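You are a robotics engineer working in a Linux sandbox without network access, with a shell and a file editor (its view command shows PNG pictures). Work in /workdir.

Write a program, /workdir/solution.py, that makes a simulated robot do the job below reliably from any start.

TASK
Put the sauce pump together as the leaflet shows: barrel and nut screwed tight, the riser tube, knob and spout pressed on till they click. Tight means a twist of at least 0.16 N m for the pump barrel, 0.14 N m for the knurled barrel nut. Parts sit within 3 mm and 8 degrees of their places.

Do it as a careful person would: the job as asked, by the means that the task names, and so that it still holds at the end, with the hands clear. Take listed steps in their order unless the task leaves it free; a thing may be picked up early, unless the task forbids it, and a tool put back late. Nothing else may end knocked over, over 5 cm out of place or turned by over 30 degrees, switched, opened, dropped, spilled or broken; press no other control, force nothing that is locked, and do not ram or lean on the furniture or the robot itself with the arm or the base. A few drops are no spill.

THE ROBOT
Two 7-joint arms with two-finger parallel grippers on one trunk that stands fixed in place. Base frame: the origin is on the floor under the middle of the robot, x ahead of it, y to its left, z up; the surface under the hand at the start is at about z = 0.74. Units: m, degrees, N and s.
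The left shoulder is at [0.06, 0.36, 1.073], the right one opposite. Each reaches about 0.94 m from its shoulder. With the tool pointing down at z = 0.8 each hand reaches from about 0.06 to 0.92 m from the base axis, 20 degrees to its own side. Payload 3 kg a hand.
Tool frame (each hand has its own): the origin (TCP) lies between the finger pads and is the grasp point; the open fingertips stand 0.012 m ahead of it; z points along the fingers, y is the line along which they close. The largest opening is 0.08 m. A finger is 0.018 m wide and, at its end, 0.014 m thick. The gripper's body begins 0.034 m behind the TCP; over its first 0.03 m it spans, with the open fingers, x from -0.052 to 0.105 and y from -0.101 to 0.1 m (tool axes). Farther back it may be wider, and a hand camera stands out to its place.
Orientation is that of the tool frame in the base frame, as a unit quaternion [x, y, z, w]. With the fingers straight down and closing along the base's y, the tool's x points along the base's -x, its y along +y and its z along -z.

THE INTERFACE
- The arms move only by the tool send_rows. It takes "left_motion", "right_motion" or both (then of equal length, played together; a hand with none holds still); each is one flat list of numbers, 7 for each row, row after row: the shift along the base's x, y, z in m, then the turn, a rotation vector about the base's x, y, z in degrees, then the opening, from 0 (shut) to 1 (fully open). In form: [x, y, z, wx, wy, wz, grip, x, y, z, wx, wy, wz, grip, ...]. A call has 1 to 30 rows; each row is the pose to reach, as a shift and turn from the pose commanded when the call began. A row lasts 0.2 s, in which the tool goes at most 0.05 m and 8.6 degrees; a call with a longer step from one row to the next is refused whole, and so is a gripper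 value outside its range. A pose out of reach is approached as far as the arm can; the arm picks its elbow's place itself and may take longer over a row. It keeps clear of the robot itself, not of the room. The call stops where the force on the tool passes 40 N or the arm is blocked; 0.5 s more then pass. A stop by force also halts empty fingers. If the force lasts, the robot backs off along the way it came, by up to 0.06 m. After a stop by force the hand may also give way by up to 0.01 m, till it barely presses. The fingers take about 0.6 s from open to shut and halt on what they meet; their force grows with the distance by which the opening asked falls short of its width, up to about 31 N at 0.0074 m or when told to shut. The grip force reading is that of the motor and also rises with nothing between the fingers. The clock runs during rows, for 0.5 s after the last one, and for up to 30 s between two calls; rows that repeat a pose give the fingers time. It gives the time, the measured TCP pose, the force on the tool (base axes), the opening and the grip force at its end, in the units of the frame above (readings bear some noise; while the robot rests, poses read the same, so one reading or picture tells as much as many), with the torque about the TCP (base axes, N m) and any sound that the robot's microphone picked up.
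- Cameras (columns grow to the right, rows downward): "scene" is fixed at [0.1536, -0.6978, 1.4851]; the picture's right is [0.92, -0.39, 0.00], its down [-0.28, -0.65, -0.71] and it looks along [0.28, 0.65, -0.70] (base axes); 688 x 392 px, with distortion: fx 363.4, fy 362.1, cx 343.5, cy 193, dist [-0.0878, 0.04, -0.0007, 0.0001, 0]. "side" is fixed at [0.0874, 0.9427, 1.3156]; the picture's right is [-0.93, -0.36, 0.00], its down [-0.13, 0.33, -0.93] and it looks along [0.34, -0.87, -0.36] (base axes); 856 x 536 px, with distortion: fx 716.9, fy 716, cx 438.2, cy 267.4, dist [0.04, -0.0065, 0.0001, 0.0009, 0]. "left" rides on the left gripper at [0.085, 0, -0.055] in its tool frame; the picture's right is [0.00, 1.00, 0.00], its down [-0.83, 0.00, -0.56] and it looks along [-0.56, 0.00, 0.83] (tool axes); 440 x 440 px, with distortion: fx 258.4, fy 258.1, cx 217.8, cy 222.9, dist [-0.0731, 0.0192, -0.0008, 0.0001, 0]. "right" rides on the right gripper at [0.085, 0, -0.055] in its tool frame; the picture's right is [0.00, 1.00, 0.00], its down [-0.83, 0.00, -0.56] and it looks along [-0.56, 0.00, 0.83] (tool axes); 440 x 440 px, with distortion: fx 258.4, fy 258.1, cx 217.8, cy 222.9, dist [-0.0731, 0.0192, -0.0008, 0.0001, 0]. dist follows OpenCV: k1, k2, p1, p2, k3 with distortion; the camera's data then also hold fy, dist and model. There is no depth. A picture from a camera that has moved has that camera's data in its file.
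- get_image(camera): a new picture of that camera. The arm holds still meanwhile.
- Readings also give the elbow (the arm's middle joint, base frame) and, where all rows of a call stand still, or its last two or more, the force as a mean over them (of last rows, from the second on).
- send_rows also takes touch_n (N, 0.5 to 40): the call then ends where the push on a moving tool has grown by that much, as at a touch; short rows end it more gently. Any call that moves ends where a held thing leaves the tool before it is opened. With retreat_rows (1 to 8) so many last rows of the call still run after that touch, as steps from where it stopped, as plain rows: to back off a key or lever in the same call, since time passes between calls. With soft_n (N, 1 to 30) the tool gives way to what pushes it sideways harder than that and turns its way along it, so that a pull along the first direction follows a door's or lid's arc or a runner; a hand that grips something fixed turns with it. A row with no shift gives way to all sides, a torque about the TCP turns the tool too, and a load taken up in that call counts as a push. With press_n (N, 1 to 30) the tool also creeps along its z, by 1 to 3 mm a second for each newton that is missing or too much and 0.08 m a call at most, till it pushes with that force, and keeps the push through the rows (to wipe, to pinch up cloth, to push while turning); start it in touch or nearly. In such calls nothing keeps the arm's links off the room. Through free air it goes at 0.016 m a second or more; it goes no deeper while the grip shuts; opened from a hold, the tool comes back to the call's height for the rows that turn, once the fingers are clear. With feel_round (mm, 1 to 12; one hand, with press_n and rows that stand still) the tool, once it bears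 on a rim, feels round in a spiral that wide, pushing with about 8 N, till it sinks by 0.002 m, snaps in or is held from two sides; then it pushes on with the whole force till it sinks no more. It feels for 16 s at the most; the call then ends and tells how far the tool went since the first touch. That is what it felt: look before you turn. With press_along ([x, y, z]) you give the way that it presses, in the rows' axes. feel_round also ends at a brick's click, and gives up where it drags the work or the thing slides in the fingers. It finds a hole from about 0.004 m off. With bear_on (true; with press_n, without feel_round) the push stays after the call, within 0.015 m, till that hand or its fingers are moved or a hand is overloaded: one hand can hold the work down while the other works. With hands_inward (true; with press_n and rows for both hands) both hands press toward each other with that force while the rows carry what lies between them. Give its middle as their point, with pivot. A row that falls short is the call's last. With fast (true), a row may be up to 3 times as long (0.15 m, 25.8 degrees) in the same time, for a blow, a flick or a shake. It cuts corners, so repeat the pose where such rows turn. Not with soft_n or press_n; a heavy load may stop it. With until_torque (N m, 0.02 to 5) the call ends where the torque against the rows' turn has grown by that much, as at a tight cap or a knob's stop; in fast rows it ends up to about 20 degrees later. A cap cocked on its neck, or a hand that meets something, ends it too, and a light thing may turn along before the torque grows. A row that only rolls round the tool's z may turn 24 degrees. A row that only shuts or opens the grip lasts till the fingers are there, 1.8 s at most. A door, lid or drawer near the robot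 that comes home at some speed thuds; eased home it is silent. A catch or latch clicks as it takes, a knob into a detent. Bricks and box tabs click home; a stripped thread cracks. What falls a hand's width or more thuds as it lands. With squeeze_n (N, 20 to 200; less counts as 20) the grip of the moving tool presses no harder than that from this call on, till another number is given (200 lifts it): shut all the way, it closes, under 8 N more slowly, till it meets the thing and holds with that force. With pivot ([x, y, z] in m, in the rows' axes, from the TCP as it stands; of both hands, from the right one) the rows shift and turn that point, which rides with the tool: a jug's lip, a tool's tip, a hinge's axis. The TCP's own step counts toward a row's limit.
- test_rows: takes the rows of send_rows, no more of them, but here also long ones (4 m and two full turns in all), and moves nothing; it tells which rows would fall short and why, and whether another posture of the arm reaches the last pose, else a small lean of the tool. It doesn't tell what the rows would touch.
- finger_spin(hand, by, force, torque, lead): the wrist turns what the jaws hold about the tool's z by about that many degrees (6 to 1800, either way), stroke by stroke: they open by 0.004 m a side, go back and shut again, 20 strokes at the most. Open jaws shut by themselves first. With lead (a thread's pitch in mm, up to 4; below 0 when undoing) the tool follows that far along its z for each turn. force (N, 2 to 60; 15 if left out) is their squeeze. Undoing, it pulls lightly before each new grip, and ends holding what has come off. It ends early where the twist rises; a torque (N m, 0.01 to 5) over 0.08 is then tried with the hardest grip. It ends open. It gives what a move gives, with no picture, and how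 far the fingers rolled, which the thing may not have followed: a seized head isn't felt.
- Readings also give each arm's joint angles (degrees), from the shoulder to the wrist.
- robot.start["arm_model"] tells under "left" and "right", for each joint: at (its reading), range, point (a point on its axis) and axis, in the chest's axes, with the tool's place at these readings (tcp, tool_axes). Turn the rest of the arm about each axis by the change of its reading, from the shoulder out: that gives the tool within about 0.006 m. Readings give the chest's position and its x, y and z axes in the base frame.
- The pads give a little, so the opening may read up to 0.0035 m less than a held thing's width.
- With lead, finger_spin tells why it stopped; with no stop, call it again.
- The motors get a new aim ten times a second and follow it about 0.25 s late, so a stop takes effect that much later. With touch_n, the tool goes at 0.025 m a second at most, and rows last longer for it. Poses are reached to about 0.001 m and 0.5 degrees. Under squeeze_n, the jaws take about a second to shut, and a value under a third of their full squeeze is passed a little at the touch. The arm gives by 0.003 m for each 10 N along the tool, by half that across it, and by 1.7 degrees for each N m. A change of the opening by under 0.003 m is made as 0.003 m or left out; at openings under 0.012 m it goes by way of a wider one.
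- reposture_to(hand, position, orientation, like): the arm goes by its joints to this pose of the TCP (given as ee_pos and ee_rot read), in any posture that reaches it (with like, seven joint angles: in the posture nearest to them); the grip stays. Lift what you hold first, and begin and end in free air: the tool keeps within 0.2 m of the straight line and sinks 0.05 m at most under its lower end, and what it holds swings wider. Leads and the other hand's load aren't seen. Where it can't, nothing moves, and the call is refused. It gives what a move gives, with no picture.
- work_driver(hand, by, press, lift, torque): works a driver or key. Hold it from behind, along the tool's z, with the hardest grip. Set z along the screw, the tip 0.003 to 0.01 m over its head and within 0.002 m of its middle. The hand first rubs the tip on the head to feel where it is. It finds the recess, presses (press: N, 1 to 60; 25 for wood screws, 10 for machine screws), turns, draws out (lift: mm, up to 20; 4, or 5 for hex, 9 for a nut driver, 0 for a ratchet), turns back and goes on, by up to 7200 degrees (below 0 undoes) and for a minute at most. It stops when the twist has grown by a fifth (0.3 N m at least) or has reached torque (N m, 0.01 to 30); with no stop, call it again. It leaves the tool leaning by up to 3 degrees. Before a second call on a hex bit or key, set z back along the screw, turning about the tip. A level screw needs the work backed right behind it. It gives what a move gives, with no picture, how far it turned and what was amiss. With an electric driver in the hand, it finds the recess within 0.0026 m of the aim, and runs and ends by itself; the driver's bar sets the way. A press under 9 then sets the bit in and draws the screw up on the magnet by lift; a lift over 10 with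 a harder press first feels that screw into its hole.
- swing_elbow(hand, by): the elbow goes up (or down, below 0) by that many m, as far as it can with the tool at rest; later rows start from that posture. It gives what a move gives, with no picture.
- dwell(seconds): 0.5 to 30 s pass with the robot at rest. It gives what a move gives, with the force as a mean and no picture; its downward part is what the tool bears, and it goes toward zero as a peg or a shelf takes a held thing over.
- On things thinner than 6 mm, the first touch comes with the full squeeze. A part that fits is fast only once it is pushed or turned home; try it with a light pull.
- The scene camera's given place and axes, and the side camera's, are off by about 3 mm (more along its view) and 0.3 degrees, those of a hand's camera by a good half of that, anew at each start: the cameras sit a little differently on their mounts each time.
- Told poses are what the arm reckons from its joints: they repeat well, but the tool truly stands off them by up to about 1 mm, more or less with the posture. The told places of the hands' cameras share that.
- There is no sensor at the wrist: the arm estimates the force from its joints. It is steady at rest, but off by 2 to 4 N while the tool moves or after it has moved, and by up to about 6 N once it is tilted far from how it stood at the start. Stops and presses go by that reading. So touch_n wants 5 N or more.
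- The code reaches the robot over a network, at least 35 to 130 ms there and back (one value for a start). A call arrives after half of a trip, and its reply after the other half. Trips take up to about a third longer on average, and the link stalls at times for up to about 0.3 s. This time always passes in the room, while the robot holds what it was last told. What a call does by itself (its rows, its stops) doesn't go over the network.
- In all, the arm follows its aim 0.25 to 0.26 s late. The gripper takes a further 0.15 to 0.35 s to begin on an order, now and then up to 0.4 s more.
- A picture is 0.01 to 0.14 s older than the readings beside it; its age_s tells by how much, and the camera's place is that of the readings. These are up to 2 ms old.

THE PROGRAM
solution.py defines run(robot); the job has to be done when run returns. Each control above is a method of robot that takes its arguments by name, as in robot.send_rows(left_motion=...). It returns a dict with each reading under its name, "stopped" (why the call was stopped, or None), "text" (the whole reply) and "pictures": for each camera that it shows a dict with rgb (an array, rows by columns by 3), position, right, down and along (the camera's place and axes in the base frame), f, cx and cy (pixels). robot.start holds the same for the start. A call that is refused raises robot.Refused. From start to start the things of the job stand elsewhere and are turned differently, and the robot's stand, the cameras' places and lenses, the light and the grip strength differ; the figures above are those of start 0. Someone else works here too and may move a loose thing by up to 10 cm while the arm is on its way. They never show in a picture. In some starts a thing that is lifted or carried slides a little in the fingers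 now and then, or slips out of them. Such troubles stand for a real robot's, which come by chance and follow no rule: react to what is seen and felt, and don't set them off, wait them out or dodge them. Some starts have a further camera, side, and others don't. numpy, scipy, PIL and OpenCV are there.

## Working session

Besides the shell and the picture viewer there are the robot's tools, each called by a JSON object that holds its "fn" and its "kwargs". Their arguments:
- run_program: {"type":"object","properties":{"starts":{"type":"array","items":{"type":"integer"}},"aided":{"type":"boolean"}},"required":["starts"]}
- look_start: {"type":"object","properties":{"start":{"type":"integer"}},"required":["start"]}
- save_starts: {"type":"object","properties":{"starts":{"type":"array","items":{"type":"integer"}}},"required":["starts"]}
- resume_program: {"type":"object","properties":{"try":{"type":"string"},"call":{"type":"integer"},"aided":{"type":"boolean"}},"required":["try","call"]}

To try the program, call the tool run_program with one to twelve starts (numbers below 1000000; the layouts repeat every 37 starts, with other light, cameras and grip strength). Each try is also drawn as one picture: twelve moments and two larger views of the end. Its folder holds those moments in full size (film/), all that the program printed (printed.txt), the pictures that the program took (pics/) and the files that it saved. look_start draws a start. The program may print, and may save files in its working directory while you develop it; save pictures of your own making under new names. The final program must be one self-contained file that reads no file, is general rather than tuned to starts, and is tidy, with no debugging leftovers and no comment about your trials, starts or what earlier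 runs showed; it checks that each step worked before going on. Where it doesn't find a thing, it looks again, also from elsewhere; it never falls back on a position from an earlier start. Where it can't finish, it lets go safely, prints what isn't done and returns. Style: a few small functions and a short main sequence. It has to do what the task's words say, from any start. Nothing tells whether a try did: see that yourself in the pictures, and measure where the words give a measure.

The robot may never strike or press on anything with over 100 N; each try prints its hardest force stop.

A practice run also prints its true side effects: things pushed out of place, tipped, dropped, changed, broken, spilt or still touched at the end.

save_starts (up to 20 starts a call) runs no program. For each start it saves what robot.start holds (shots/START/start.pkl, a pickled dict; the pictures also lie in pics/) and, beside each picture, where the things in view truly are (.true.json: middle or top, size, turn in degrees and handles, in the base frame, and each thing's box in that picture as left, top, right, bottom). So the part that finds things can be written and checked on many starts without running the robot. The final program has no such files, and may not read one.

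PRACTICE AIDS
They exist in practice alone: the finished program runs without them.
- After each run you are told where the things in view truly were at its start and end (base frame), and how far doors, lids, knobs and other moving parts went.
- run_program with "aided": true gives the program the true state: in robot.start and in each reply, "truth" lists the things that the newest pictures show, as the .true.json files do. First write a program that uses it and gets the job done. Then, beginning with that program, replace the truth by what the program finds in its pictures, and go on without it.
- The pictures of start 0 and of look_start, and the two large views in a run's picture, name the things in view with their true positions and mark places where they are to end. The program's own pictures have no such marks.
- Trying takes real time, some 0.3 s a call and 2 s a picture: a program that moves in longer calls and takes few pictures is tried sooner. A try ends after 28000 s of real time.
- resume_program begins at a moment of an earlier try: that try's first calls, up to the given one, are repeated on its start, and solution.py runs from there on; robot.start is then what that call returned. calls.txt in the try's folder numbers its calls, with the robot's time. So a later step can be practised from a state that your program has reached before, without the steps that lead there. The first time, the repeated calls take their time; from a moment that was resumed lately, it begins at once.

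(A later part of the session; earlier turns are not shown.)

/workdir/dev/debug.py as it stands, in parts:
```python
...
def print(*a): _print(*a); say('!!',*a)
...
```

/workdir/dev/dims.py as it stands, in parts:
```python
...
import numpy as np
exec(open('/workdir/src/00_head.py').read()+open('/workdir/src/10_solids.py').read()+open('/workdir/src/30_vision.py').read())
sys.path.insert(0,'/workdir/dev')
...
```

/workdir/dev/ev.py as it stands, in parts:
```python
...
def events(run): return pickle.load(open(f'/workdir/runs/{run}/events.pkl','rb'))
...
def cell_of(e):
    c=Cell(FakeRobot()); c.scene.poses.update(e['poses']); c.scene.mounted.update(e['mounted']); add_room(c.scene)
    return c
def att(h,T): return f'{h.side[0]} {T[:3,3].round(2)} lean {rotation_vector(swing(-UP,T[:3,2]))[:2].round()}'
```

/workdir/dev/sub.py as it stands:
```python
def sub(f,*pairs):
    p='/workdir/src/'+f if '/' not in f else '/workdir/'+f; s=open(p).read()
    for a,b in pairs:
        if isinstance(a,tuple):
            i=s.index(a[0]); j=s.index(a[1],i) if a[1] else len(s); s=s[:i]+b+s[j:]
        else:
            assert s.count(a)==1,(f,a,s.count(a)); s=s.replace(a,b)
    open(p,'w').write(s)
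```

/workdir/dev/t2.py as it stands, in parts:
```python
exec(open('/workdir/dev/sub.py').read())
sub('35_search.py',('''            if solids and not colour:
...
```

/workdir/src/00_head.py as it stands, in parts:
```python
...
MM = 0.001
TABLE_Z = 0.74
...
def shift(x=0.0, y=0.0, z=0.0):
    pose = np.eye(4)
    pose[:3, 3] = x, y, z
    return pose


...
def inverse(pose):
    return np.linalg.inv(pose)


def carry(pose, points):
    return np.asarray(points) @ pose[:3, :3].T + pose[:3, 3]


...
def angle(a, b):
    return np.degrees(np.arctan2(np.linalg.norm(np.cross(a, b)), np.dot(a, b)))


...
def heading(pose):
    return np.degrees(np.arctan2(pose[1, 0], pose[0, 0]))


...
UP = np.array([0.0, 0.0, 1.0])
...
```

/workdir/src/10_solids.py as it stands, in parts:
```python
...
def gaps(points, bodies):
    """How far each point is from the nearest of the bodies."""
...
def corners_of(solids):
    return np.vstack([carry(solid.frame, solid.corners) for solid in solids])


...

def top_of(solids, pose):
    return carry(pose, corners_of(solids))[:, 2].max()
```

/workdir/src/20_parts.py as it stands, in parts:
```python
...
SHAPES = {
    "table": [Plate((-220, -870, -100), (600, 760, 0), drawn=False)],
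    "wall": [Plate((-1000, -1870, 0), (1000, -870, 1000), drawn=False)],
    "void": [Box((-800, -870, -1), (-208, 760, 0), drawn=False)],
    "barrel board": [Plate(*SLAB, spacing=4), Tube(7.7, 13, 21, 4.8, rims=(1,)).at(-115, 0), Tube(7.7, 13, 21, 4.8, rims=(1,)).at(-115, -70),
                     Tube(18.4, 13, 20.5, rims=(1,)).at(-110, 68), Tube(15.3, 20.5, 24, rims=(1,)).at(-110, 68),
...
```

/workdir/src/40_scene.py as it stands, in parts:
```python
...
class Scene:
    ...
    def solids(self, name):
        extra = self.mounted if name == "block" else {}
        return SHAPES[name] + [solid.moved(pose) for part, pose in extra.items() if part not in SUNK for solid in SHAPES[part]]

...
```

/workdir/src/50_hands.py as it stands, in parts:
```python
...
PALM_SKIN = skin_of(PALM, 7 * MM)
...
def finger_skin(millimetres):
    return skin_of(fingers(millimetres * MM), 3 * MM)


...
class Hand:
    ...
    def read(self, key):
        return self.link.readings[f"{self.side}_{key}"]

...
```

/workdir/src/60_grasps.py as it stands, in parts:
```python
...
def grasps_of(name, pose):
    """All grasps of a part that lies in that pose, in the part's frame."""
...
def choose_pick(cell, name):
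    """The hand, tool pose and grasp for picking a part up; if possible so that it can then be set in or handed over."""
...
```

```bash
cd /workdir; cat src/60_grasps.py src/70_steps.py src/90_main.py
```

```text
# ---------------------------------------------------------------- choosing grasps
# A handle is a round stretch of a part that the jaws can close on (or open into). The tool may spin round it, be pitched
# from along it to across it, stand back from it, and roll to pinch it by its faces. Only a final grasp, from the part's
# top end, can set it in; the others serve to hand it over or to get it out of a tight spot.

Handle = collections.namedtuple("Handle", "frame width pitches backs spins inside rolls cost", defaults=(None, None, (0,), 0))
Grasp = collections.namedtuple("Grasp", "pose frame width ready shut final cost")
ALONG, ACROSS = (0, 15, -15), (90, -90, 72, -72, 108, -108)
ANYHOW = (*ALONG, 30, -30, 42, -42, 54, -54, *ACROSS, 150, -150, 180)
STANDOFF = 0.04


def up_by(millimetres, y=0):
    return shift(0, y * MM, millimetres * MM)


def along_shank(heights, width, backs, frame=np.eye(4)):
    """Handles for taking a long part across, the first being the best."""
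    return [Handle(frame @ up_by(z), width, ACROSS, backs, cost=0.4 * index) for index, z in enumerate(heights)]


HANDLES = {
    "large ball": [Handle(up_by(11), 22, (0,), (8,))],
    "small ball": [Handle(up_by(8), 16, (0,), (8,))],
    "seal": [Handle(up_by(7), 3, (0,), (12,), inside=(0, 7))],
    "barrel": [Handle(up_by(81), 40, ALONG, (7.5,)), *along_shank((35, 20, 50), 40, (0, 4))],
    "riser": [Handle(up_by(112), 22, ALONG, (0,)), *along_shank((55, 42, 30, 63, 18, 93, 105), 22, (1, 4, 7.5)),
              Handle(up_by(77.75), 3.5, (90,), (23.3,), rolls=(90, -90), cost=9)],
    "lid": [Handle(up_by(8, -29), 70.5, (0,), (8,), (90, 270), (60, 80))],
    "spring": [Handle(up_by(44), 31.5, ALONG, (6,)), *along_shank((15, 27), 31.5, (0, 4))],
    "plunger": [Handle(up_by(85), 13.6, ALONG, (3,)), *along_shank((45, 30, 60, 80), 13.6, (2, 5, 8))],
    "nut": [Handle(up_by(9), 49.6, ANYHOW, (7, 9, 11))],
    "yellow collar": [Handle(up_by(6), 29.4, ANYHOW, (8.5, 10.5, 12.5))],
    "green collar": [Handle(up_by(6), 29.4, ANYHOW, (8.5, 10.5, 12.5))],
    "knob": [Handle(up_by(9), 37.5, ANYHOW, (8, 10))],
    "spout": [Handle(up_by(18), 23.6, ALONG, (7, 9), (0, 180, 12, -12, 168, 192)),
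              *along_shank((50, 40, 30), 11.2, (4, 6.5, 9), SPOUT_PIPE),
              Handle(up_by(4), 23.6, ACROSS, (3, 7), (90, 270, 70, 250, 110, 290), cost=4),
              Handle(up_by(4), 23.6, (180, 160, -160, 140, -140), (6, 8), cost=3)],
}


def grasps_of(name, pose):
    """All grasps of a part that lies in that pose, in the part's frame."""
    for handle in HANDLES[name]:
        spins = handle.spins or np.degrees(np.arctan2(*(pose @ handle.frame)[2, 1::-1])) + np.arange(0, 360, 15)
        openings = [handle.inside] if handle.inside else [(handle.width + room, 0) for room in (16, 7)]
        for spin, pitch, roll in itertools.product(spins, handle.pitches, handle.rolls):
            frame, final = handle.frame @ turn(z=spin), abs(pitch) < 60
            tool, cost = frame @ turn(y=-pitch) @ DOWN @ turn(z=roll), handle.cost + (abs(pitch) / 10 if final else 7 + abs(abs(pitch) - 90) / 40)
            for back, (ready, shut) in itertools.product(handle.backs, openings):
                tight = (back - handle.backs[0]) / 3 + 1.5 * (ready < openings[0][0])
                yield Grasp(tool @ up_by(-back), frame, handle.width * MM, ready * MM, shut * MM, final, cost + tight)


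def loose_opening(grasp):
    """The opening that lets the part go."""
    return grasp.ready if grasp.shut else grasp.width + 6 * MM


def standing_off(tool, distance=STANDOFF):
    return tool @ shift(z=-distance)


def cheapest(options, count, extra=lambda *option: 0):
    """The cheapest of the options (cost, hand, tool pose, ...), leaving out those much like a cheaper one.
    An extra cost is worked out only for those that come into question."""
    queue, taken = sorted((option[0], index, False) for index, option in enumerate(options)), []
    while queue and queue[0][0] < np.inf and len(taken) < count:
        cost, index, complete = heapq.heappop(queue)
        hand, tool, *rest = options[index][1:]
        if any(hand is other and apart(tool, like) < 8 * MM and turn_between(tool, like) < 12 for other, like in taken):
            continue
        if complete:
            taken.append((hand, tool))
            yield hand, tool, *rest
        else:
            heapq.heappush(queue, (cost + extra(hand, tool, *rest), index, True))


def setting_in(name, place, hold):
    """The tool's pose at the end of setting a part in, before any turning."""
    tool = shift(z=THREAD_LENGTH * (name in SCREWED)) @ place @ inverse(hold)
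    return shift(z=max(0, place[2, 3] + (PLACES[name].lowest - PLACES[name].z) * MM - tool[2, 3])) @ tool


def hovering(scene, name, tool, hold):
    """That pose raised till the part is just over its mate."""
    return shift(z=top_of(*mate_of(scene, name)) + 12 * MM - (tool @ hold)[2, 3]) @ tool


def setting_cost(hand, name, grasp, hold, tool):
    """A cost for the gripper's nearness to the assembly at that pose, and for the arm's effort."""
    room = crowding(tool, max(loose_opening(grasp), grasp.width), hand.scene.bodies(name))
    return room + hand.effort(hovering(hand.scene, name, tool, hold), tool) / 2 if room < np.inf else room


def settings(hand, name, grasp, hold):
    """The ways to set the part in, the easiest first: the hand, the tool's pose and the part's turn about its own axis."""
    options = []
    for spin in [turn(z=spin) for spin in range(0, 1 if name in KEYED else 360, 15)]:
        tool = setting_in(name, hand.scene.place(name) @ spin, hold)
        options.append((hand.strain(tool), hand, tool, spin))
    return cheapest(options, 12, lambda _, tool, spin: setting_cost(hand, name, grasp, hold, tool))


def keyed_cost(hand, name, grasp):
    """What a grasp will cost when a part that goes in only one way round is set in."""
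    if name not in KEYED or not grasp.final:
        return 0
    tool = setting_in(name, hand.scene.place(name), inverse(grasp.pose))
    return hand.strain(tool) + setting_cost(hand, name, grasp, inverse(grasp.pose), tool)


def meetings(giver, name, held, hold):
    """The giver's poses and the taker's grasps for handing a part over, the easiest first."""
    taker, giving, options = giver.other, [(PALM + fingers(held.ready), np.eye(4))], []
    for grasp in grasps_of(name, hold):
        taken = hold @ grasp.pose
        cost = grasp.cost + crowding(taken, grasp.ready, giving) if grasp.cost < 2.3 else np.inf
        cost += keyed_cost(taker, name, grasp) if cost < np.inf else 0
        for slew, spin in itertools.product((0, 30, -30), range(0, 360, 20)) if cost < np.inf else ():
            toward = carry(turn(z=slew), (0, -giver.sign, 0))
            pose = turn(*toward * spin) @ swing(UP - taken[:3, 2], toward)
            if max(pose[2, 2], (pose @ taken)[2, 2]) < 0.1:
                lowest = min(carry(tool, PALM_SKIN[::10])[:, 2].min() for tool in (pose, pose @ taken))
                pose = shift(0.58, 0, giver.scene.level() - min(lowest, -0.08)) @ pose
                askew = sum(abs(tool[0, 2] - 0.15) for tool in (pose, pose @ taken))
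                options.append((cost + giver.strain(pose) + taker.strain(pose @ taken) + 2 * askew, taker, pose @ taken, pose, grasp))
    for _, tool, pose, grasp in cheapest(options, 30):
        if giver.effort(pose, standing_off(pose, 0.08)) + taker.effort(standing_off(tool, 0.1), tool) < np.inf:
            yield pose, grasp


def choose_pick(cell, name):
    """The hand, tool pose and grasp for picking a part up; if possible so that it can then be set in or handed over."""
    scene, options, makeshifts = cell.scene, [], []
    found, bodies = scene.poses[name], scene.bodies(name)
    for pose in [found] + [found @ about(middle_of(SHAPES[name]), DOWN)] * (name in ALIKE_AT_BOTH_ENDS):
        for grasp in grasps_of(name, pose):
            tool = pose @ grasp.pose
            if tool[2, 2] < -0.64:
                options += [(grasp.cost + hand.strain(tool) + 4 * (hand is not cell.nearer(tool[:3, 3])), hand, tool, grasp) for hand in cell.hands]
    for hand, tool, grasp in cheapest(options, 150, lambda hand, tool, grasp: crowding(tool, grasp.ready, bodies) + min(keyed_cost(hand, name, grasp), 8)):
        if crowding(standing_off(tool), grasp.ready, bodies) + hand.effort(standing_off(tool), tool, shift(z=0.1) @ tool) < np.inf:
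            if any((settings if grasp.final else meetings)(hand, name, grasp, inverse(grasp.pose))):
                return hand, tool, grasp
            makeshifts.append((hand, tool, grasp))
    if not makeshifts:
        raise Trouble(f"there is no way to grasp the {name}")
    return makeshifts[0]


def strokes_ahead(stroke):
    """The poses that try out a stroke: from standing off, and twice forth and back."""
    return standing_off(stroke[0]), *(stroke[::3] + stroke[::-3]) * 2


def choose_stroke(cell, name, opening):
    """A hand and the tool poses of a long and easy stroke that turns a screwed part clockwise."""
    place, bodies, options = shift(z=THREAD_LENGTH / 2) @ cell.scene.place(name), cell.scene.bodies(name), []
    grips = [up_by(91) @ DOWN] if name == "barrel" else [up_by(15) @ turn(y=pitch) @ DOWN @ up_by(-6) for pitch in (44, -44)]
    for hand, grip in itertools.product(cell.hands, grips):
        tools = [place @ turn(z=-STROKE_STEP * index) @ grip for index in range(360 // STROKE_STEP)]
        costs = [crowding(tool, opening, bodies) + hand.strain(tool) for tool in tools]
        for count, first in itertools.product((36, 24, 18, 12), range(0, len(tools), 3)):
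            arc = np.arange(first, first + count) % len(tools)
            stroke = [shift(z=-THREAD_PITCH * step / len(tools)) @ tools[index] for step, index in enumerate(arc)]
            options.append((np.take(costs, arc).mean() + 60 / count, hand, stroke[0], stroke))
    for hand, _, stroke in cheapest(options, 1, lambda hand, _, stroke: hand.effort(*strokes_ahead(stroke))):
        return hand, stroke
    raise Trouble(f"there is no way to turn the {name}")


# ---------------------------------------------------------------- handling parts

def take(hand, name, tool, grasp):
    """Goes in from standing off, and grips."""
    hand.settle(standing_off(tool, 0.025))
    left = hand.creep(tool)
    if left < 2.5 * MM:
        if name == "seal":
            hand.creep(standing_off(tool, -5 * MM), step=0.8 * MM)
        hand.jaws(grasp.shut)
        if hand.grips() and abs(hand.read("gripper_width") - grasp.width) < 3 * MM:
            hand.part, hand.grasp = name, grasp
            hand.hold = shift(*(inverse(hand.pose) @ tool)[:3, 3] * (1, 0, 1)) @ inverse(grasp.pose)
            return
    width = hand.read("gripper_width")
    hand.jaws(grasp.ready)
    hand.creep(standing_off(tool))
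    raise Trouble(f"the {hand.side} hand missed the {name}: {left / MM:.0f} mm short, {width / MM:.0f} mm open")


def measure_hold(hand, picture):
    """Fits the held part to a picture of the hand's own camera, first as if it had slid a little, then also as if it had
    slid or swung far; gives how far it has: endless if it isn't seen. The fingers hide the balls and the seal."""
    if hand.part in (*BALLS, "seal"):
        return 0
    pose, skin, slack = hand.pose @ hand.hold, part_skin(hand.part), leeway(1.5, 1.5, 1, 4) * (1, 0.1, 1, 0.1, 1, 1)
    near = [hand.pose @ shift(x * MM, 0, z * MM) @ hand.hold for x, z in ((0, 0), (5, 0), (-5, 0), (0, 5), (0, -5), (0, 10))]
    near += spun(pose, hand.grasp.frame, (-24, -12, 12, 24)) * (hand.part == "spout")
    far = [hand.pose @ motion @ hand.hold for motion in [*map(up_by, range(15, 40, 5)), *(turn(y=y) for y in range(-45, 46, 10))]]
    for guesses, enough in ((near, 0.33), (near + far, 0.2)):
        fitted, share = best_fit(SHAPES[hand.part], guesses, [picture], slack, reaches=COARSE[2:], pivot=hand.grasp.frame, favour=1.2)
        if share > enough:
            hand.hold = inverse(hand.pose) @ fitted
            return np.linalg.norm(carry(fitted, skin) - carry(pose, skin), axis=1).max()
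    return np.inf


def let_down(hand, depth):
    """Lowers the held part till it rests, and lets go."""
    hand.creep(shift(z=-depth) @ hand.aim)
    hand.scene.poses[hand.part] = hand.pose @ hand.hold
    hand.release(hand.grasp.ready)
    hand.move(shift(z=0.05) @ hand.aim)


def pick(cell, name):
    """Finds a part and lifts it; gives the hand that holds it."""
    scene, pictures = cell.scene, locate(cell, name)
    scene.doubts[name] += 1
    hand, tool, grasp = choose_pick(cell, name)
    if name == "lid":
        study(cell, hand)
    hand.opening = grasp.ready
    cell.use(hand).travel(standing_off(tool), tool)
    before, picture = scene.poses[name], hand.look()
    pose = scene.refine(name, before, [*pictures, picture])[0]
    correction = carry(pose @ inverse(before), tool[:3, 3]) - tool[:3, 3]
    if scene.refine(name, pose, [picture])[1] < GLIMPSED or np.linalg.norm(correction) > 5 * MM:
        raise Trouble(f"the {name} is not where it was")
    take(hand, name, shift(*correction) @ tool, grasp)
    del scene.poses[name], scene.doubts[name]
    hand.move(shift(z=0.05) @ hand.aim, step=0.01)
    if measure_hold(hand, hand.look()) > 20 * MM:
        let_down(hand, 0.05)
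        raise Trouble(f"the {name} does not lie in the fingers as it should")
    return hand


def meet(cell, giver):
    """Holds the part out where the other hand can reach it; gives that hand's grasp."""
    for pose, grasp in meetings(cell.use(giver), giver.part, giver.grasp, giver.hold):
        if giver.arrives(pose, standing_off(pose, 0.08)):
            return grasp
    name = giver.part
    put_down(cell, giver)
    raise Trouble(f"the {name} can't be handed over as it is held")


def hand_over(cell, giver):
    """Passes the part to the other hand, which takes it from its top end."""
    name, taker = giver.part, giver.other
    grasp = meet(cell, giver)
    measure_hold(giver, giver.look())
    held = giver.pose @ giver.hold
    taker.opening = grasp.ready
    taker.travel(standing_off(held @ grasp.pose, 0.1), held @ grasp.pose)
    taker.move(standing_off(held @ grasp.pose))
    seen = fit(SHAPES[name], held, [taker.look()], leeway(1.5, 1.5, 1, 1), giver.bodies()[:1], COARSE[2:])[0]
    try:
        take(taker, name, seen @ grasp.pose, grasp)
    except Trouble:
        taker.move(standing_off(taker.aim, 0.06))
        raise
    giver.release(giver.grasp.ready)
    giver.move(standing_off(giver.aim, 0.08))
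    measure_hold(cell.use(taker), taker.look())
    return taker


def put_down(cell, hand):
    """Stands or lays what the hand holds on the freest spot of its board."""
    scene, skin = cell.scene, cell.use(hand).skin()
    axis = (DOWN @ hand.hold @ hand.grasp.frame)[:3, 2]
    level = swing(axis, axis * (1, 1, 0) if abs(axis[2]) < 0.5 else axis * UP) @ DOWN
    level[2, 3] = 13 * MM - carry(level, skin)[:, 2].min()
    spots = carry(scene.poses[list(BOARDS)[hand.sign < 0]], list(itertools.product(np.linspace(-0.09, 0.06, 6), np.linspace(-0.06, 0.06, 5), [0])))
    taken = cKDTree(np.vstack([carry(pose, skin_of(solids, 10 * MM)) for solids, pose in scene.screens()]))
    tool = max((shift(*spot) @ turn(z=hand.easy_yaw(spot) + roll) @ level for spot in spots for roll in (0, 45, -45, 90, -90)),
               key=lambda tool: taken.query(carry(tool, skin[::3]))[0].min())
    hand.travel(shift(z=0.03) @ tool, tool)
    let_down(hand, 0.05)


def lower(hand, name, goal):
    """Lowers the part to the goal, feeling for the way in where it lands on a rim; tells whether it got there."""
    beyond, near = 0 if PLACES[name].lowest else 5 * MM, (6 if name in PRESSED else 3.5) * MM
    for feeling in (True, False):
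        left = hand.creep(shift(z=goal[2, 3] - beyond - hand.aim[2, 3]) @ hand.aim) - beyond
        if left > near and feeling:
            hand.follow([hand.aim] * 3, press_n=10, feel_round=3, press_along=[0, 0, -1])
        if hand.pose[2, 3] - goal[2, 3] < near:
            return not beyond or left > -4 * MM
    return False


def press(hand, clicks):
    """Pushes the held part down till one more click has been heard; tells whether it has."""
    rest = hand.read("contact_force")[2]
    for _ in range(12):
        if hand.link.clicks > clicks or hand.read("contact_force")[2] > rest + 31:
            break
        hand.follow([shift(z=-1.2 * MM) @ hand.aim] * 2)
    hand.follow([shift(z=hand.pose[2, 3] - hand.aim[2, 3]) @ hand.aim] * 2)
    return hand.link.clicks > clicks


def set_in(cell, hand):
    """Carries the held part to the assembly, sets it in and lets go."""
    scene, name, clicks = cell.scene, hand.part, cell.link.clicks
    for _, tool, spin in settings(cell.use(hand), name, hand.grasp, hand.hold):
        if hand.arrives(hovering(scene, name, tool, hand.hold), tool):
            break
    else:
        put_down(cell, hand)
        raise Trouble(f"the {name} can't be set in as it is held")
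    picture = hand.look()
    measure_hold(hand, picture)
    if name != "lid" and not measure_block(scene, [picture], [(SHAPES[name], hand.pose @ hand.hold)]):
        raise Trouble("the block is not where it was")
    goal = setting_in(name, scene.place(name) @ spin, hand.hold)
    above = hovering(scene, name, goal, hand.hold)
    hand.settle(above)
    if not lower(hand, name, goal) or name in PRESSED and not press(hand, clicks):
        height = hand.pose[2, 3] - goal[2, 3]
        hand.creep(shift(z=above[2, 3] - hand.aim[2, 3]) @ hand.aim)
        raise Trouble(f"the {name} did not go home; it stayed {height / MM:.0f} mm above its place")
    hand.release(loose_opening(hand.grasp))
    scene.poses[name], scene.wound[name] = scene.place(name), 0
    hand.move(shift(z=0.03) @ hand.aim, step=0.015)


def push_home(cell, name):
    """Presses on a part that stands loose in its place, with the shut fingertips."""
    scene, hand = cell.scene, cell.active
    top = np.r_[scene.place(name)[:2, 3], top_of(SHAPES[name], scene.place(name)) + 12 * MM]
    tool = min((tool_at(*top, yaw=yaw) for yaw in range(0, 360, 15)), key=lambda tool: hand.strain(tool) + crowding(tool, 0, scene.bodies(name)))
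    hand.opening = 0
    hand.travel(standing_off(tool, 0.02))
    hand.creep(shift(z=-4 * MM) @ tool)
    clicked = press(hand, cell.link.clicks)
    hand.move(standing_off(tool, 0.02))
    if not clicked:
        raise Trouble(f"the {name} did not click")


def turn_once(hand, stroke, degrees, opening, axis):
    """Grips, turns so far along the stroke and comes back open; gives the turn and the twist that the part took at its end.
    The twist shows in the wrist's torque, and in how far the arm springs back as the jaws open."""
    hand.jaws(0)
    gripped = hand.grips()
    if gripped and hand.follow(stroke[1:-2][:round(degrees / STROKE_STEP)], until_torque=0.35):
        hand.follow([about(axis, turn(z=-more)) @ hand.aim for more in (2, 4, 4)])
    loaded, torque = hand.pose, hand.read("wrist_torque")[2]
    hand.jaws(opening)
    twists = torque - hand.read("wrist_torque")[2], rotation_vector(loaded @ inverse(hand.pose))[2] / ARM_GIVE
    reached = np.argmin([turn_between(pose, hand.aim) for pose in stroke])
    hand.follow(lines(hand.aim, stroke[reached]) + stroke[reached::-1])
    return gripped * reached * STROKE_STEP, gripped * np.mean(twists)


def reach_round(cell, name, opening):
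    """Brings an open hand round a screwed part; gives the hand and its stroke."""
    hand, stroke = choose_stroke(cell, name, opening)
    cell.use(hand).opening = opening
    hand.travel(*strokes_ahead(stroke))
    if hand.creep(stroke[0]) > 3 * MM:
        raise Trouble(f"something is in the way at the {name}")
    return hand, stroke


def found_tight(twists):
    """Whether two strokes in a row have met the twist, or the last one far more than that."""
    return min(twists[-2:]) > TIGHT or twists[-1] > 2.5 * TIGHT


def screw(cell, name):
    """Turns a part clockwise till it is tight. Each stroke is centred on the block as it then stands, and short
    at the thread's end, so that it doesn't drag the block round. An arm that drifts toward its limits begins anew."""
    scene, twists, opening = cell.scene, [0], (HANDLES[name][0].width + 13) * MM
    hand, stroke = reach_round(cell, name, opening)
    while not found_tight(twists) and len(twists) < 45:
        if len(twists) > 1 and hand.arm.trace(hand.joints, stroke + stroke[::-1])[1][0] == np.inf:
            hand.move(standing_off(hand.aim))
            hand, stroke = reach_round(cell, name, opening)
        before = scene.place(name)
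        if not measure_block(scene, [hand.look()]):
            break
        scene.poses[name] = scene.place(name)
        stroke = [shift(*(scene.place(name) - before)[:2, 3]) @ pose for pose in stroke]
        hand.move(stroke[0])
        thread_left = max(0, 360 * THREAD_LENGTH / THREAD_PITCH - scene.wound[name]) * (twists[-1] < TIGHT)
        degrees, twist = turn_once(hand, stroke, thread_left + 12, opening, scene.place(name)[:3, 3])
        scene.wound[name] += degrees
        twists.append(twist)
    hand.move(standing_off(hand.aim))
    if not found_tight(twists):
        raise Trouble(f"the {name} did not get tight")


# ---------------------------------------------------------------- the job

def was_over_its_place(scene, name):
    point = scene.last_known(name)
    return point is not None and "block" in scene.poses and np.hypot(*(point - scene.place(name)[:3, 3])[:2]) < 0.03


def bring(cell, name):
    """Gets a part into its place, from wherever it is. One that was let go or lost over the assembly may be there already."""
    scene, hand = cell.scene, next((hand for hand in cell.hands if hand.part), None)
    landed = not hand and was_over_its_place(scene, name)
    if hand or landed or "block" not in scene.poses:
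        study(cell, hand.other if hand else cell.active)
    if landed and (scene.wound[name] > 90 or height_in_place(cell, name) is not None):
        scene.poses[name] = scene.place(name)
    else:
        hand = hand or pick(cell, name)
        set_in(cell, hand if hand.grasp.final else hand_over(cell, hand))


def install(cell, name):
    """Does one step of the leaflet, and tries again where something goes wrong."""
    scene, clicks = cell.scene, cell.link.clicks
    for attempt in range(TRIES):
        try:
            if attempt:
                cell.stand_back()
            bring(cell, name)
            if name in SCREWED:
                screw(cell, name)
            if name in PRESSED and cell.link.clicks == clicks:
                push_home(cell, name)
            height = height_in_place(cell, name)
            if height is not None and abs(height) < 3 * MM:
                scene.mounted[name] = inverse(scene.poses["block"]) @ scene.place(name)
                scene.poses.pop(name, None)
                return
            raise Trouble(f"the {name} is not seen in its place")
        except Trouble as trouble:
            print(f"Trying again: {trouble}.")
            cell.active.failures.append(cell.active.aim)
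    raise Trouble(f"the {name} is not in its place after {TRIES} tries")


def clear_away(cell):
    for hand in sorted(cell.hands, key=lambda hand: bool(hand.part)):
        try:
            if hand.part:
                put_down(cell, hand)
            hand.park()
        except Trouble as trouble:
            print(f"While clearing away: {trouble}.")


def run(robot):
    cell = Cell(robot)
    try:
        survey(cell)
        for name in PLACES:
            install(cell, name)
        print("The pump is assembled.")
    except Trouble as trouble:
        print(f"Stopped: {trouble}. Not done:", ", ".join(name for name in PLACES if name not in cell.scene.mounted))
    clear_away(cell)
```

```bash
cd /workdir; ls runs | tail -12; cat dev/ev.py | head -80; grep -n -i "force\|stopped" runs/047_start117/calls.txt | head; ls runs/047_start117
```

```text
046_start138
046_start139
046_start140
046_start141
047_start114
047_start115
047_start117
047_start120
047_start128
047_start142
047_start143
047_start144
import os,glob,pickle,json,sys
os.environ['OMP_NUM_THREADS']='1'; os.environ['OPENBLAS_NUM_THREADS']='1'
from PIL import Image
exec(compile(''.join(open(f).read() for f in sorted(glob.glob('/workdir/src/*.py'))),'src','exec'))
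np.set_printoptions(suppress=True,linewidth=200)
TN={'block':'valve block','large ball':'large valve ball','small ball':'small valve ball','seal':'barrel seal','barrel':'pump barrel','riser':'riser tube','lid':'pump lid','spring':'return spring','plunger':'plunger','nut':'knurled barrel nut','knob':'plunger knob','spout':'sauce spout','yellow collar':'portion collar','green collar':'portion collar'}
def events(run): return pickle.load(open(f'/workdir/runs/{run}/events.pkl','rb'))
_files={}
def picfile(run,n,side):
    if run not in _files:
        calls=[l.split() for l in open(f'/workdir/runs/{run}/calls.txt') if l[0].isdigit()]
        ns=[int(c[0]) for c in calls if c[-1]=='get_image']
        fs=sorted((f for f in glob.glob(f'/workdir/runs/{run}/pics/*.png') if int(os.path.basename(f).split('_')[0])>0),key=lambda f:int(os.path.basename(f).split('_')[0]))
        _files[run]=dict(zip(ns,fs)) if len(ns)==len(fs) else print('mismatch',len(ns),len(fs))
    return _files[run][n]
def pic(run,tag):
    n,side,width,tool,cam=tag; f=picfile(run,n,side); d=json.load(open(f[:-4]+'.json')); d['rgb']=np.array(Image.open(f).convert('RGB'))
    return Picture(d,cam,[(fingers(width,1.5),tool)])
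def scene_of(e):
    s=Scene(); s.poses=dict(e['poses']); s.mounted=dict(e['mounted']); return s
def vs(n,P,truth):
    if P is None: return 'none'
    c=carry(P,middle_of(SHAPES[n])); l=[t for t in truth if t['name']==TN[n]]
    if not l: return f'at {c.round(3)}'
    t=min(l,key=lambda t:np.linalg.norm(c-t['centre']))
    return f"err {((c-t['centre'])*1000).round(1)} tilt {angle(P[:3,2],UP):.1f}/{t['tilt']}"
def draw(p,bodies,z=1,crop=None,colours=((255,0,0),(0,255,0),(0,128,255))):
    im=cv2.resize(p.image.astype(np.uint8),None,fx=z,fy=z,interpolation=cv2.INTER_CUBIC)
    for k,(solids,pose) in enumerate(bodies):
        for u,v in p.project(p.edges_of(solids,pose)[:,:3]): cv2.circle(im,(int((u+.5)*z),int((v+.5)*z)),1 if z>1 else 0,colours[k%3],-1)
    if crop is not None:
        c,r=crop; u,v=((p.project(np.array(c))+.5)*z).astype(int); r=int(r*z); im=np.pad(im,((r,r),(r,r),(0,0))); u=np.clip(u,0,440*z-1); v=np.clip(v,0,440*z-1); im=im[v:v+2*r,u:u+2*r]
    return im
def sheet(ims,cols,name='/workdir/v.png'):
    ims=ims+[ims[0]*0]*(-len(ims)%cols); Image.fromarray(np.vstack([np.hstack(ims[i:i+cols]) for i in range(0,len(ims),cols)])).save(name)
class FakeRobot:
    """kinematics only"""
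    Refused=ValueError
    def __init__(s):
        s.start=pickle.load(open('/workdir/shots/0/start.pkl','rb')); s.r=dict(s.start); s.arms={h:Arm(s.start,h) for h in HANDS}
        s.q={h:np.array([s.start[h+'_joint angles']]) for h in HANDS}; s.cmd={h:s.arms[h].tools(s.q[h])[0] for h in HANDS}; s.log=[]; s.t=0
    def reply(s,h,text=''):
        T=s.cmd[h]; s.r.update({h+'_ee_pos':T[:3,3],h+'_ee_rot':Rotation.from_matrix(T[:3,:3]).as_quat(),h+'_joint angles':s.q[h][0],'stopped':None,'text':text}); return dict(s.r)
    def send_rows(s,**a):
        h=[h for h in HANDS if h+'_motion' in a][0]; rows=np.reshape(a[h+'_motion'],(-1,7)); T0=s.cmd[h]; s.t+=0.5+0.2*len(rows)
        for r in rows:
            T=shift(*r[:3])@about(T0[:3,3],turn(*r[3:6]))@T0; s.q[h],c=s.arms[h].solve(T,s.q[h])
            if c[0]==np.inf: s.log.append(('awkward',h,s.q[h][0].round(),round(apart(s.arms[h].tools(s.q[h])[0],T)*1000)))
        s.cmd[h]=T; s.r[h+'_gripper_width']=max(rows[-1,6]*OPEN,s.held.get(h,0)); return s.reply(h)
    held={}
    def reposture_to(s,hand,position,orientation,like):
        s.q[hand]=np.array([like]).reshape(1,7); s.cmd[hand]=poses_at([position],[Rotation.from_quat(orientation).as_rotvec()])[0]; s.t+=3; s.log.append(('repo',hand)); return s.reply(hand)
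def add_room(s):
    s.poses['table']=s.poses['wall']=s.poses['barrel board']
_scene_of=scene_of
def scene_of(e):
    s=_scene_of(e); add_room(s); return s
def cell_of(e):
    c=Cell(FakeRobot()); c.scene.poses.update(e['poses']); c.scene.mounted.update(e['mounted']); add_room(c.scene)
    return c
def att(h,T): return f'{h.side[0]} {T[:3,3].round(2)} lean {rotation_vector(swing(-UP,T[:3,2]))[:2].round()}'
calls.txt
events.pkl
film
film.png
log.txt
pics
printed.txt
solution.py
state_139.pkl
state_22.pkl
state_220.pkl
state_254.pkl
state_310.pkl
state_333.pkl
state_356.pkl
state_44.pkl
state_508.pkl
state_554.pkl
state_575.pkl
state_610.pkl
state_90.pkl
```

```bash
cd /workdir; grep -n -i "force\|passed\|blocked" runs/047_start117/log.txt | head -10; cat runs/047_start117/printed.txt | head -30; echo; cat runs/047_start114/printed.txt | head -30; python3 - <<'E'
exec(open('/workdir/dev/ev.py').read())
ev=events('047_start114')
print(len(ev))
for e in ev[-12:]: print({k:(v if not isinstance(v,(dict,list,np.ndarray)) else '..') for k,v in e.items()})
E
```

```text
69:[102 224s 497r]    reply: ['stopped in row 1 (left hand): the force on the tool passed its limit at 40 N (the readings are from after the stop); the commanded pose is now the measured one']
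Trying again: the small ball was let fall.
Trying again: the seal was let fall.
Trying again: the lid was let fall.
Trying again: the yellow collar was let fall.
Trying again: the spout was let fall.
The pump is assembled.

Trying again: the large ball was let fall.
Trying again: the spring was let fall.
Trying again: the yellow collar was let fall.
Trying again: there is no way to grasp the yellow collar.
Trying again: there is no way to grasp the yellow collar.
Trying again: there is no way to grasp the yellow collar.
Trying again: there is no way to grasp the yellow collar.
Trying again: there is no way to grasp the yellow collar.
Trying again: there is no way to grasp the yellow collar.
Trying again: there is no way to grasp the yellow collar.
Stopped: the yellow collar is not in its place after 8 tries. Not done: yellow collar, green collar, knob, spout
134
{'kind': 'measure_hold', 'name': 'yellow collar', 'n': 448, 'pics': '..', 'poses': '..', 'mounted': '..', 'truth': '..', 'guess': '..', 'result': (array([[ 0.87749135, -0.47959064,  0.00132372,  0.50227048],
       [ 0.47958493,  0.87748969,  0.00318395, -0.21247429],
       [-0.00268855, -0.00215905,  0.99999406,  0.80189353],
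       [ 0.        ,  0.        ,  0.        ,  1.        ]]), 0), 'pivot': '..'}
{'kind': 'refine', 'name': 'green collar', 'n': 460, 'pics': '..', 'poses': '..', 'mounted': '..', 'truth': '..', 'guess': '..', 'result': (array([[-0.7217352 ,  0.69216927,  0.00000007,  0.55934218],
       [-0.69216927, -0.7217352 ,  0.00000013, -0.22010274],
       [ 0.00000014,  0.00000005,  1.        ,  0.75174368],
       [ 0.        ,  0.        ,  0.        ,  1.        ]]), np.float64(0.7681567491630369))}
{'kind': 'refine', 'name': 'knob', 'n': 460, 'pics': '..', 'poses': '..', 'mounted': '..', 'truth': '..', 'guess': '..', 'result': (array([[-0.82985703,  0.55797608,  0.0000001 ,  0.53651467],
       [-0.55797608, -0.82985703, -0.0000001 , -0.14497723],
       [ 0.00000003, -0.00000014,  1.        ,  0.75200345],
       [ 0.        ,  0.        ,  0.        ,  1.        ]]), np.float64(0.7621624094664504))}
{'kind': 'refine', 'name': 'spout', 'n': 460, 'pics': '..', 'poses': '..', 'mounted': '..', 'truth': '..', 'guess': '..', 'result': (array([[-0.9827379 ,  0.1699301 ,  0.07314359,  0.56299399],
       [ 0.17112124,  0.98519622,  0.01029248, -0.36018489],
       [-0.07031179,  0.02263123, -0.99726831,  0.76664399],
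       [ 0.        ,  0.        ,  0.        ,  1.        ]]), np.float64(0.579220463849798))}
{'kind': 'find', 'name': 'yellow collar', 'n': 460, 'pics': '..', 'poses': '..', 'mounted': '..', 'truth': '..', 'centre': '..', 'span': 0.33, 'result': (array([[-0.20689419, -0.97479318, -0.08350477,  0.53585781],
       [ 0.97034965, -0.19354889, -0.14477698,  0.00571641],
       [ 0.12496536, -0.11098234,  0.98593437,  0.74096098],
       [ 0.        ,  0.        ,  0.        ,  1.        ]]), np.float64(0.5122275643024689))}
{'kind': 'find', 'name': 'yellow collar', 'n': 465, 'pics': '..', 'poses': '..', 'mounted': '..', 'truth': '..', 'centre': '..', 'span': 0.035, 'result': (array([[-0.15796133, -0.9874453 , -0.00000036,  0.53498142],
       [ 0.9874453 , -0.15796133,  0.00000033,  0.00412219],
       [-0.00000038, -0.00000031,  1.        ,  0.73895456],
       [ 0.        ,  0.        ,  0.        ,  1.        ]]), np.float64(0.7033282877272165))}
{'kind': 'find', 'name': 'yellow collar', 'n': 471, 'pics': '..', 'poses': '..', 'mounted': '..', 'truth': '..', 'centre': '..', 'span': 0.035, 'result': (array([[-0.15566616, -0.98780972, -0.00000029,  0.53492499],
       [ 0.98780972, -0.15566616,  0.00000037,  0.00417256],
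       [-0.00000041, -0.00000023,  1.        ,  0.73823348],
       [ 0.        ,  0.        ,  0.        ,  1.        ]]), np.float64(0.7179978758618878))}
{'kind': 'find', 'name': 'yellow collar', 'n': 476, 'pics': '..', 'poses': '..', 'mounted': '..', 'truth': '..', 'centre': '..', 'span': 0.035, 'result': (array([[-0.1594603 , -0.98720434, -0.00000028,  0.53512087],
       [ 0.98720434, -0.1594603 ,  0.00000037,  0.00398374],
       [-0.00000041, -0.00000022,  1.        ,  0.73834584],
       [ 0.        ,  0.        ,  0.        ,  1.        ]]), np.float64(0.695167028583472))}
{'kind': 'find', 'name': 'yellow collar', 'n': 482, 'pics': '..', 'poses': '..', 'mounted': '..', 'truth': '..', 'centre': '..', 'span': 0.035, 'result': (array([[-0.15974949, -0.98715759, -0.00000032,  0.53502909],
       [ 0.98715759, -0.15974949,  0.00000041,  0.00406168],
       [-0.00000045, -0.00000025,  1.        ,  0.7379847 ],
       [ 0.        ,  0.        ,  0.        ,  1.        ]]), np.float64(0.7152706094829272))}
{'kind': 'find', 'name': 'yellow collar', 'n': 487, 'pics': '..', 'poses': '..', 'mounted': '..', 'truth': '..', 'centre': '..', 'span': 0.035, 'result': (array([[-0.15980156, -0.98714916, -0.0000003 ,  0.53499553],
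       [ 0.98714916, -0.15980156,  0.00000039,  0.00402493],
       [-0.00000043, -0.00000024,  1.        ,  0.73825484],
       [ 0.        ,  0.        ,  0.        ,  1.        ]]), np.float64(0.7127576019996849))}
{'kind': 'find', 'name': 'yellow collar', 'n': 493, 'pics': '..', 'poses': '..', 'mounted': '..', 'truth': '..', 'centre': '..', 'span': 0.035, 'result': (array([[-0.1601325 , -0.98709553, -0.00000032,  0.53483335],
       [ 0.98709553, -0.1601325 ,  0.0000003 ,  0.00417522],
       [-0.00000035, -0.00000027,  1.        ,  0.73811692],
       [ 0.        ,  0.        ,  0.        ,  1.        ]]), np.float64(0.7042645838078904))}
{'kind': 'find', 'name': 'yellow collar', 'n': 498, 'pics': '..', 'poses': '..', 'mounted': '..', 'truth': '..', 'centre': '..', 'span': 0.035, 'result': (array([[-0.16077242, -0.9869915 , -0.00000027,  0.53517704],
       [ 0.9869915 , -0.16077242,  0.00000048,  0.00406977],
       [-0.00000052, -0.00000019,  1.        ,  0.73815784],
       [ 0.        ,  0.        ,  0.        ,  1.        ]]), np.float64(0.7141680928432951))}
```

```bash
cd /workdir; sed -n 55,80p runs/047_start117/log.txt | cut -c1-260; python3 - <<'E'
exec(open('/workdir/dev/ev.py').read())
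ev=events('047_start114')
e=ev[-1]
c=cell_of(e); sc=c.scene; name='yellow collar'
sc.poses[name]=e['result'][0]
print((inverse(sc.poses['block'])@sc.poses[name])[:3,3]*1000, [t for t in e['truth'] if t['name']=='portion collar'])
for k,p in sc.poses.items(): print(k,p[:3,3].round(3),round(heading(p)))
bodies=sc.bodies(name); found=sc.poses[name]
rows=[]
for g in grasps_of(name,found):
    tool=found@g.pose
    if tool[2,2]<-0.64:
        tips=gaps(carry(tool,finger_skin(round(g.ready/MM))),bodies).min(); palm=gaps(carry(tool,PALM_SKIN),bodies).min()
        rows.append((min(tips-1*MM,palm-2.5*MM)*1000,tips*1000,palm*1000,angle(tool[:3,2],-UP),g.ready*1000,g.cost))
rows.sort(reverse=True)
print(np.array(rows[:12]).round(1))
E
```

```text
[86 192s 466r]   creep left 0.31 z 801.5 calls 1 F [-0.3, -1.1, 0.3]
[86 192s 466r]   lowered True left [ 0.628 -0.091  0.801] lean [0. 0.] yaw -71 [47, 52, -11, 80, 12, 49, -39]
[87 194s 467r]   jaws 22.0 -> 22.3 Mz 0.02 0.02
[90 198s 471r]   fit measure_block share 0.57 moved [-0.62  1.   -0.41] turned 0.59 err [ 0.2 -0.1 -1.2] tilt 0.0/0 yaw -0.3
[90 198s 471r]   sits small ball share 0.33 off [-0.15  0.33 -0.16] err [ 0.3 -0.3 -1.4] tilt 0.0/54
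[90 198s 471r]  done small ball err [ 0.5 -0.7 -1.2] tilt 0.0/54
[90 198s 471r] == seal
[94 208s 479r]    reposture off left [ 15.   5.  -0. 137.   0.  39.   5.] [23.6, 4.7, -9.0, 136.5, 1.0, 38.9, 4.4]
[96 209s 484r]  find seal 0.04 share 0.78 err [ 0.4 -0.4 -0.4] tilt 0.0/0
[96 209s 485r]  pick seal left [0.545 0.233 0.78 ] lean [-0.  0.] yaw -78 final cost 0.0 crowd 5.82
[98 217s 490r]   refine pick seal 3 share 0.78 err [ 0.3 -0.4 -0.3] tilt 0.0/0
[98 217s 490r]   refine pick seal 1 share 0.76 err [ 0.3 -0.8 -0.6] tilt 0.0/0
[100 221s 493r]   creep left -0.12 z 779.8 calls 1 F [-0.4, 0.0, 0.7]
[101 223s 495r]   creep left 1.08 z 776.0 calls 1 F [-0.3, -1.6, 2.3]
[102 224s 497r]    reply: ['stopped in row 1 (left hand): the force on the tool passed its limit at 40 N (the readings are from after the stop); the commanded pose is now the measured one']
[102 224s 497r]   jaws 7.0 -> 2.3 Mz 0.16 0.11
[105 228s 502r] !! DROP seal u 0.8 height 175
[106 229s 504r]   jaws 0.0 -> 0.0 Mz -0.02 -0.03
[107 231s 505r] !! Trying again: the seal was let fall.
[116 247s 534r]   refine missing barrel 4 share 0.6 err [ 0.8 -0.1 -1.1] tilt 0.0/0
[116 247s 534r]   refine missing riser 4 share 0.55 err [ 0.3 -0.6 -0.3] tilt 0.0/0
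[116 247s 535r]   refine missing spring 4 share 0.42 err [0.2 0.1 0.3] tilt 0.0/0
[116 247s 535r]   refine missing plunger 4 share 0.61 err [ 0.3  1.  -0.4] tilt 0.0/0
[116 247s 540r]  find seal 0.33 share 0.69 err [ 0.3  0.5 -1. ] tilt 13.6/167
[120 260s 559r]  find seal 0.04 share 0.68 err [ 0.5 -0.  -0.5] tilt 12.6/167
[120 260s 560r]  pick seal left [0.558 0.115 0.775] lean [-10.   8.] yaw -130 final cost 0.0 crowd 4.77
[-67.4958188   -5.03379623  -1.76857325] [{'name': 'portion collar', 'centre': [0.536, 0.005, 0.746], 'size': [0.03, 0.03, 0.012], 'yaw': -17.0, 'tilt': 0, 'foot_top_z': [0.74, 0.752]}, {'name': 'portion collar', 'centre': [0.56, -0.22, 0.759], 'size': [0.03, 0.03, 0.012], 'yaw': 35.0, 'tilt': 0, 'foot_top_z': [0.753, 0.765]}]
barrel board [0.654 0.214 0.74 ] 0
lid board [ 0.655 -0.225  0.74 ] 0
table [0.654 0.214 0.74 ] 0
wall [0.654 0.214 0.74 ] 0
leaflet [ 0.838 -0.085  0.74 ] -2
block [0.601 0.018 0.74 ] 8
green collar [ 0.559 -0.22   0.752] -136
knob [ 0.537 -0.145  0.752] -146
spout [ 0.564 -0.36   0.766] 169
yellow collar [0.535 0.004 0.738] 99
[[-0.7  0.4  1.8 15.  36.4  3.7]
 [-0.7  0.4  1.8 15.  45.4  2.2]
 [-0.7  0.4  1.8 15.  36.4  3.7]
 [-0.7  0.4  1.8 15.  45.4  2.2]
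 [-0.9  0.1 12.9 30.  36.4  5.8]
 [-0.9  0.1 12.9 30.  45.4  4.3]
 [-0.9  0.1  9.1 30.  36.4  5.8]
 [-0.9  0.1  9.1 30.  45.4  4.3]
 [-0.9  0.1  9.2 30.  36.4  5.8]
 [-0.9  0.1  9.2 30.  45.4  4.3]
 [-0.9  0.1  2.6 30.  36.4  5.8]
 [-0.9  0.1  2.6 30.  45.4  4.3]]
```

```bash
cd /workdir; python3 - <<'E'
exec(open('/workdir/dev/ev.py').read())
ev=events('047_start114')
e=ev[-1]
c=cell_of(e); sc=c.scene; name='yellow collar'
for lift in (0,0.0018):
    sc.poses[name]=shift(z=lift)@e['result'][0]
    bodies=sc.bodies(name); found=sc.poses[name]
    rows=[]
    for g in grasps_of(name,found):
        tool=found@g.pose
        if tool[2,2]<-0.64:
            tips=gaps(carry(tool,finger_skin(round(g.ready/MM))),bodies).min(); palm=gaps(carry(tool,PALM_SKIN),bodies).min()
            per={k:round(gaps(carry(tool,finger_skin(round(g.ready/MM))),[(sc.solids(k),p)]).min()*1000,1) for k,p in sc.poses.items() if k!=name} if min(tips-1*MM,palm-2.5*MM)>-1.5*MM else None
            rows.append((min(tips-1*MM,palm-2.5*MM)*1000,tips*1000,palm*1000,angle(tool[:3,2],-UP),g.ready*1000,g.cost,per))
    rows.sort(key=lambda r:-r[0])
    for r in rows[:8]: print(np.round(r[:6],1),{k:float(v) for k,v in r[6].items() if v<10})
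    try: print(att(*choose_pick(c,name)[:2]))
    except Trouble as t: print(t)
E
```

```text
[-0.7  0.4  1.8 15.  45.4  2.2] {'table': 0.4, 'block': 4.1}
[-0.7  0.4  1.8 15.  36.4  3.7] {'table': 0.4, 'block': 4.7}
[-0.7  0.4  1.8 15.  45.4  2.2] {'table': 0.4, 'block': 3.3}
[-0.7  0.4  1.8 15.  36.4  3.7] {'table': 0.4, 'block': 4.0}
[-0.9  0.1 12.9 30.  36.4  5.8] {'table': 0.1, 'block': 6.6}
[-0.9  0.1 12.9 30.  45.4  4.3] {'table': 0.1, 'block': 6.1}
[-0.9  0.1  9.1 30.  36.4  5.8] {'table': 0.1, 'block': 2.4}
[-0.9  0.1  9.1 30.  45.4  4.3] {'table': 0.1, 'block': 1.1}
there is no way to grasp the yellow collar
[ 0.9  1.9 12.5 30.  36.4  5.8] {'table': 1.9, 'block': 7.8}
[ 0.9  1.9 12.5 30.  45.4  4.3] {'table': 1.9, 'block': 7.3}
[ 0.9  1.9  9.4 30.  36.4  5.8] {'table': 1.9, 'block': 3.6}
[ 0.9  1.9  9.4 30.  45.4  4.3] {'table': 1.9, 'block': 2.9}
[ 0.9  1.9 10.4 30.  36.4  5.8] {'table': 1.9, 'block': 8.3}
[ 0.9  1.9 10.4 30.  45.4  4.3] {'table': 1.9, 'block': 7.9}
[ 0.9  1.9  3.6 30.  36.4  5.8] {'table': 1.9, 'block': 4.0}
[ 0.9  1.9  3.6 30.  45.4  4.3] {'table': 1.9, 'block': 3.1}
l [0.53 0.   0.76] lean [  7. -29.]
```

```bash
cd /workdir; python3 - <<'E'
exec(open('dev/sub.py').read())
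sub('src/10_solids.py',('''def top_of(solids, pose):
    return carry(pose, corners_of(solids))[:, 2].max()
''','''def top_of(solids, pose):
    return carry(pose, corners_of(solids))[:, 2].max()


def above_table(solids, pose):
    """The pose, raised by as much as it sinks into the table."""
    return shift(z=max(0, TABLE_Z - carry(pose, corners_of(solids))[:, 2].min())) @ pose
'''))
sub('src/60_grasps.py',("found, bodies = scene.poses[name], scene.bodies(name)","found, bodies = above_table(SHAPES[name], scene.poses[name]), scene.bodies(name)"))
E
diff -r src src_bak5; ls shots | tr '\n' ' '; ls shots/5 shots/5/pics; python3 - <<'E'
exec(open('/workdir/dev/ev.py').read())
e=events('047_start114')[-1]
c=cell_of(e); sc=c.scene; name='yellow collar'
sc.poses[name]=e['result'][0]
print(att(*choose_pick(c,name)[:2]))
E
```

```text
diff -r src/10_solids.py src_bak5/10_solids.py
236,240d235
< 
< 
< def above_table(solids, pose):
<     """The pose, raised by as much as it sinks into the table."""
<     return shift(z=max(0, TABLE_Z - carry(pose, corners_of(solids))[:, 2].min())) @ pose
diff -r src/60_grasps.py src_bak5/60_grasps.py
140c140
<     found, bodies = above_table(SHAPES[name], scene.poses[name]), scene.bodies(name)
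---
>     found, bodies = scene.poses[name], scene.bodies(name)
0 1 10 11 12 13 14 15 16 17 18 19 2 20 21 22 23 24 25 26 27 28 29 3 30 31 32 33 34 35 36 37 38 39 4 5 6 7 8 9 shots/5:
pics
start.pkl

shots/5/pics:
000_left.json
000_left.png
000_left.true.json
000_right.json
000_right.png
000_right.true.json
000_scene.json
000_scene.png
000_scene.true.json
000_side.json
000_side.png
000_side.true.json
l [0.53 0.   0.76] lean [  7. -29.]
```

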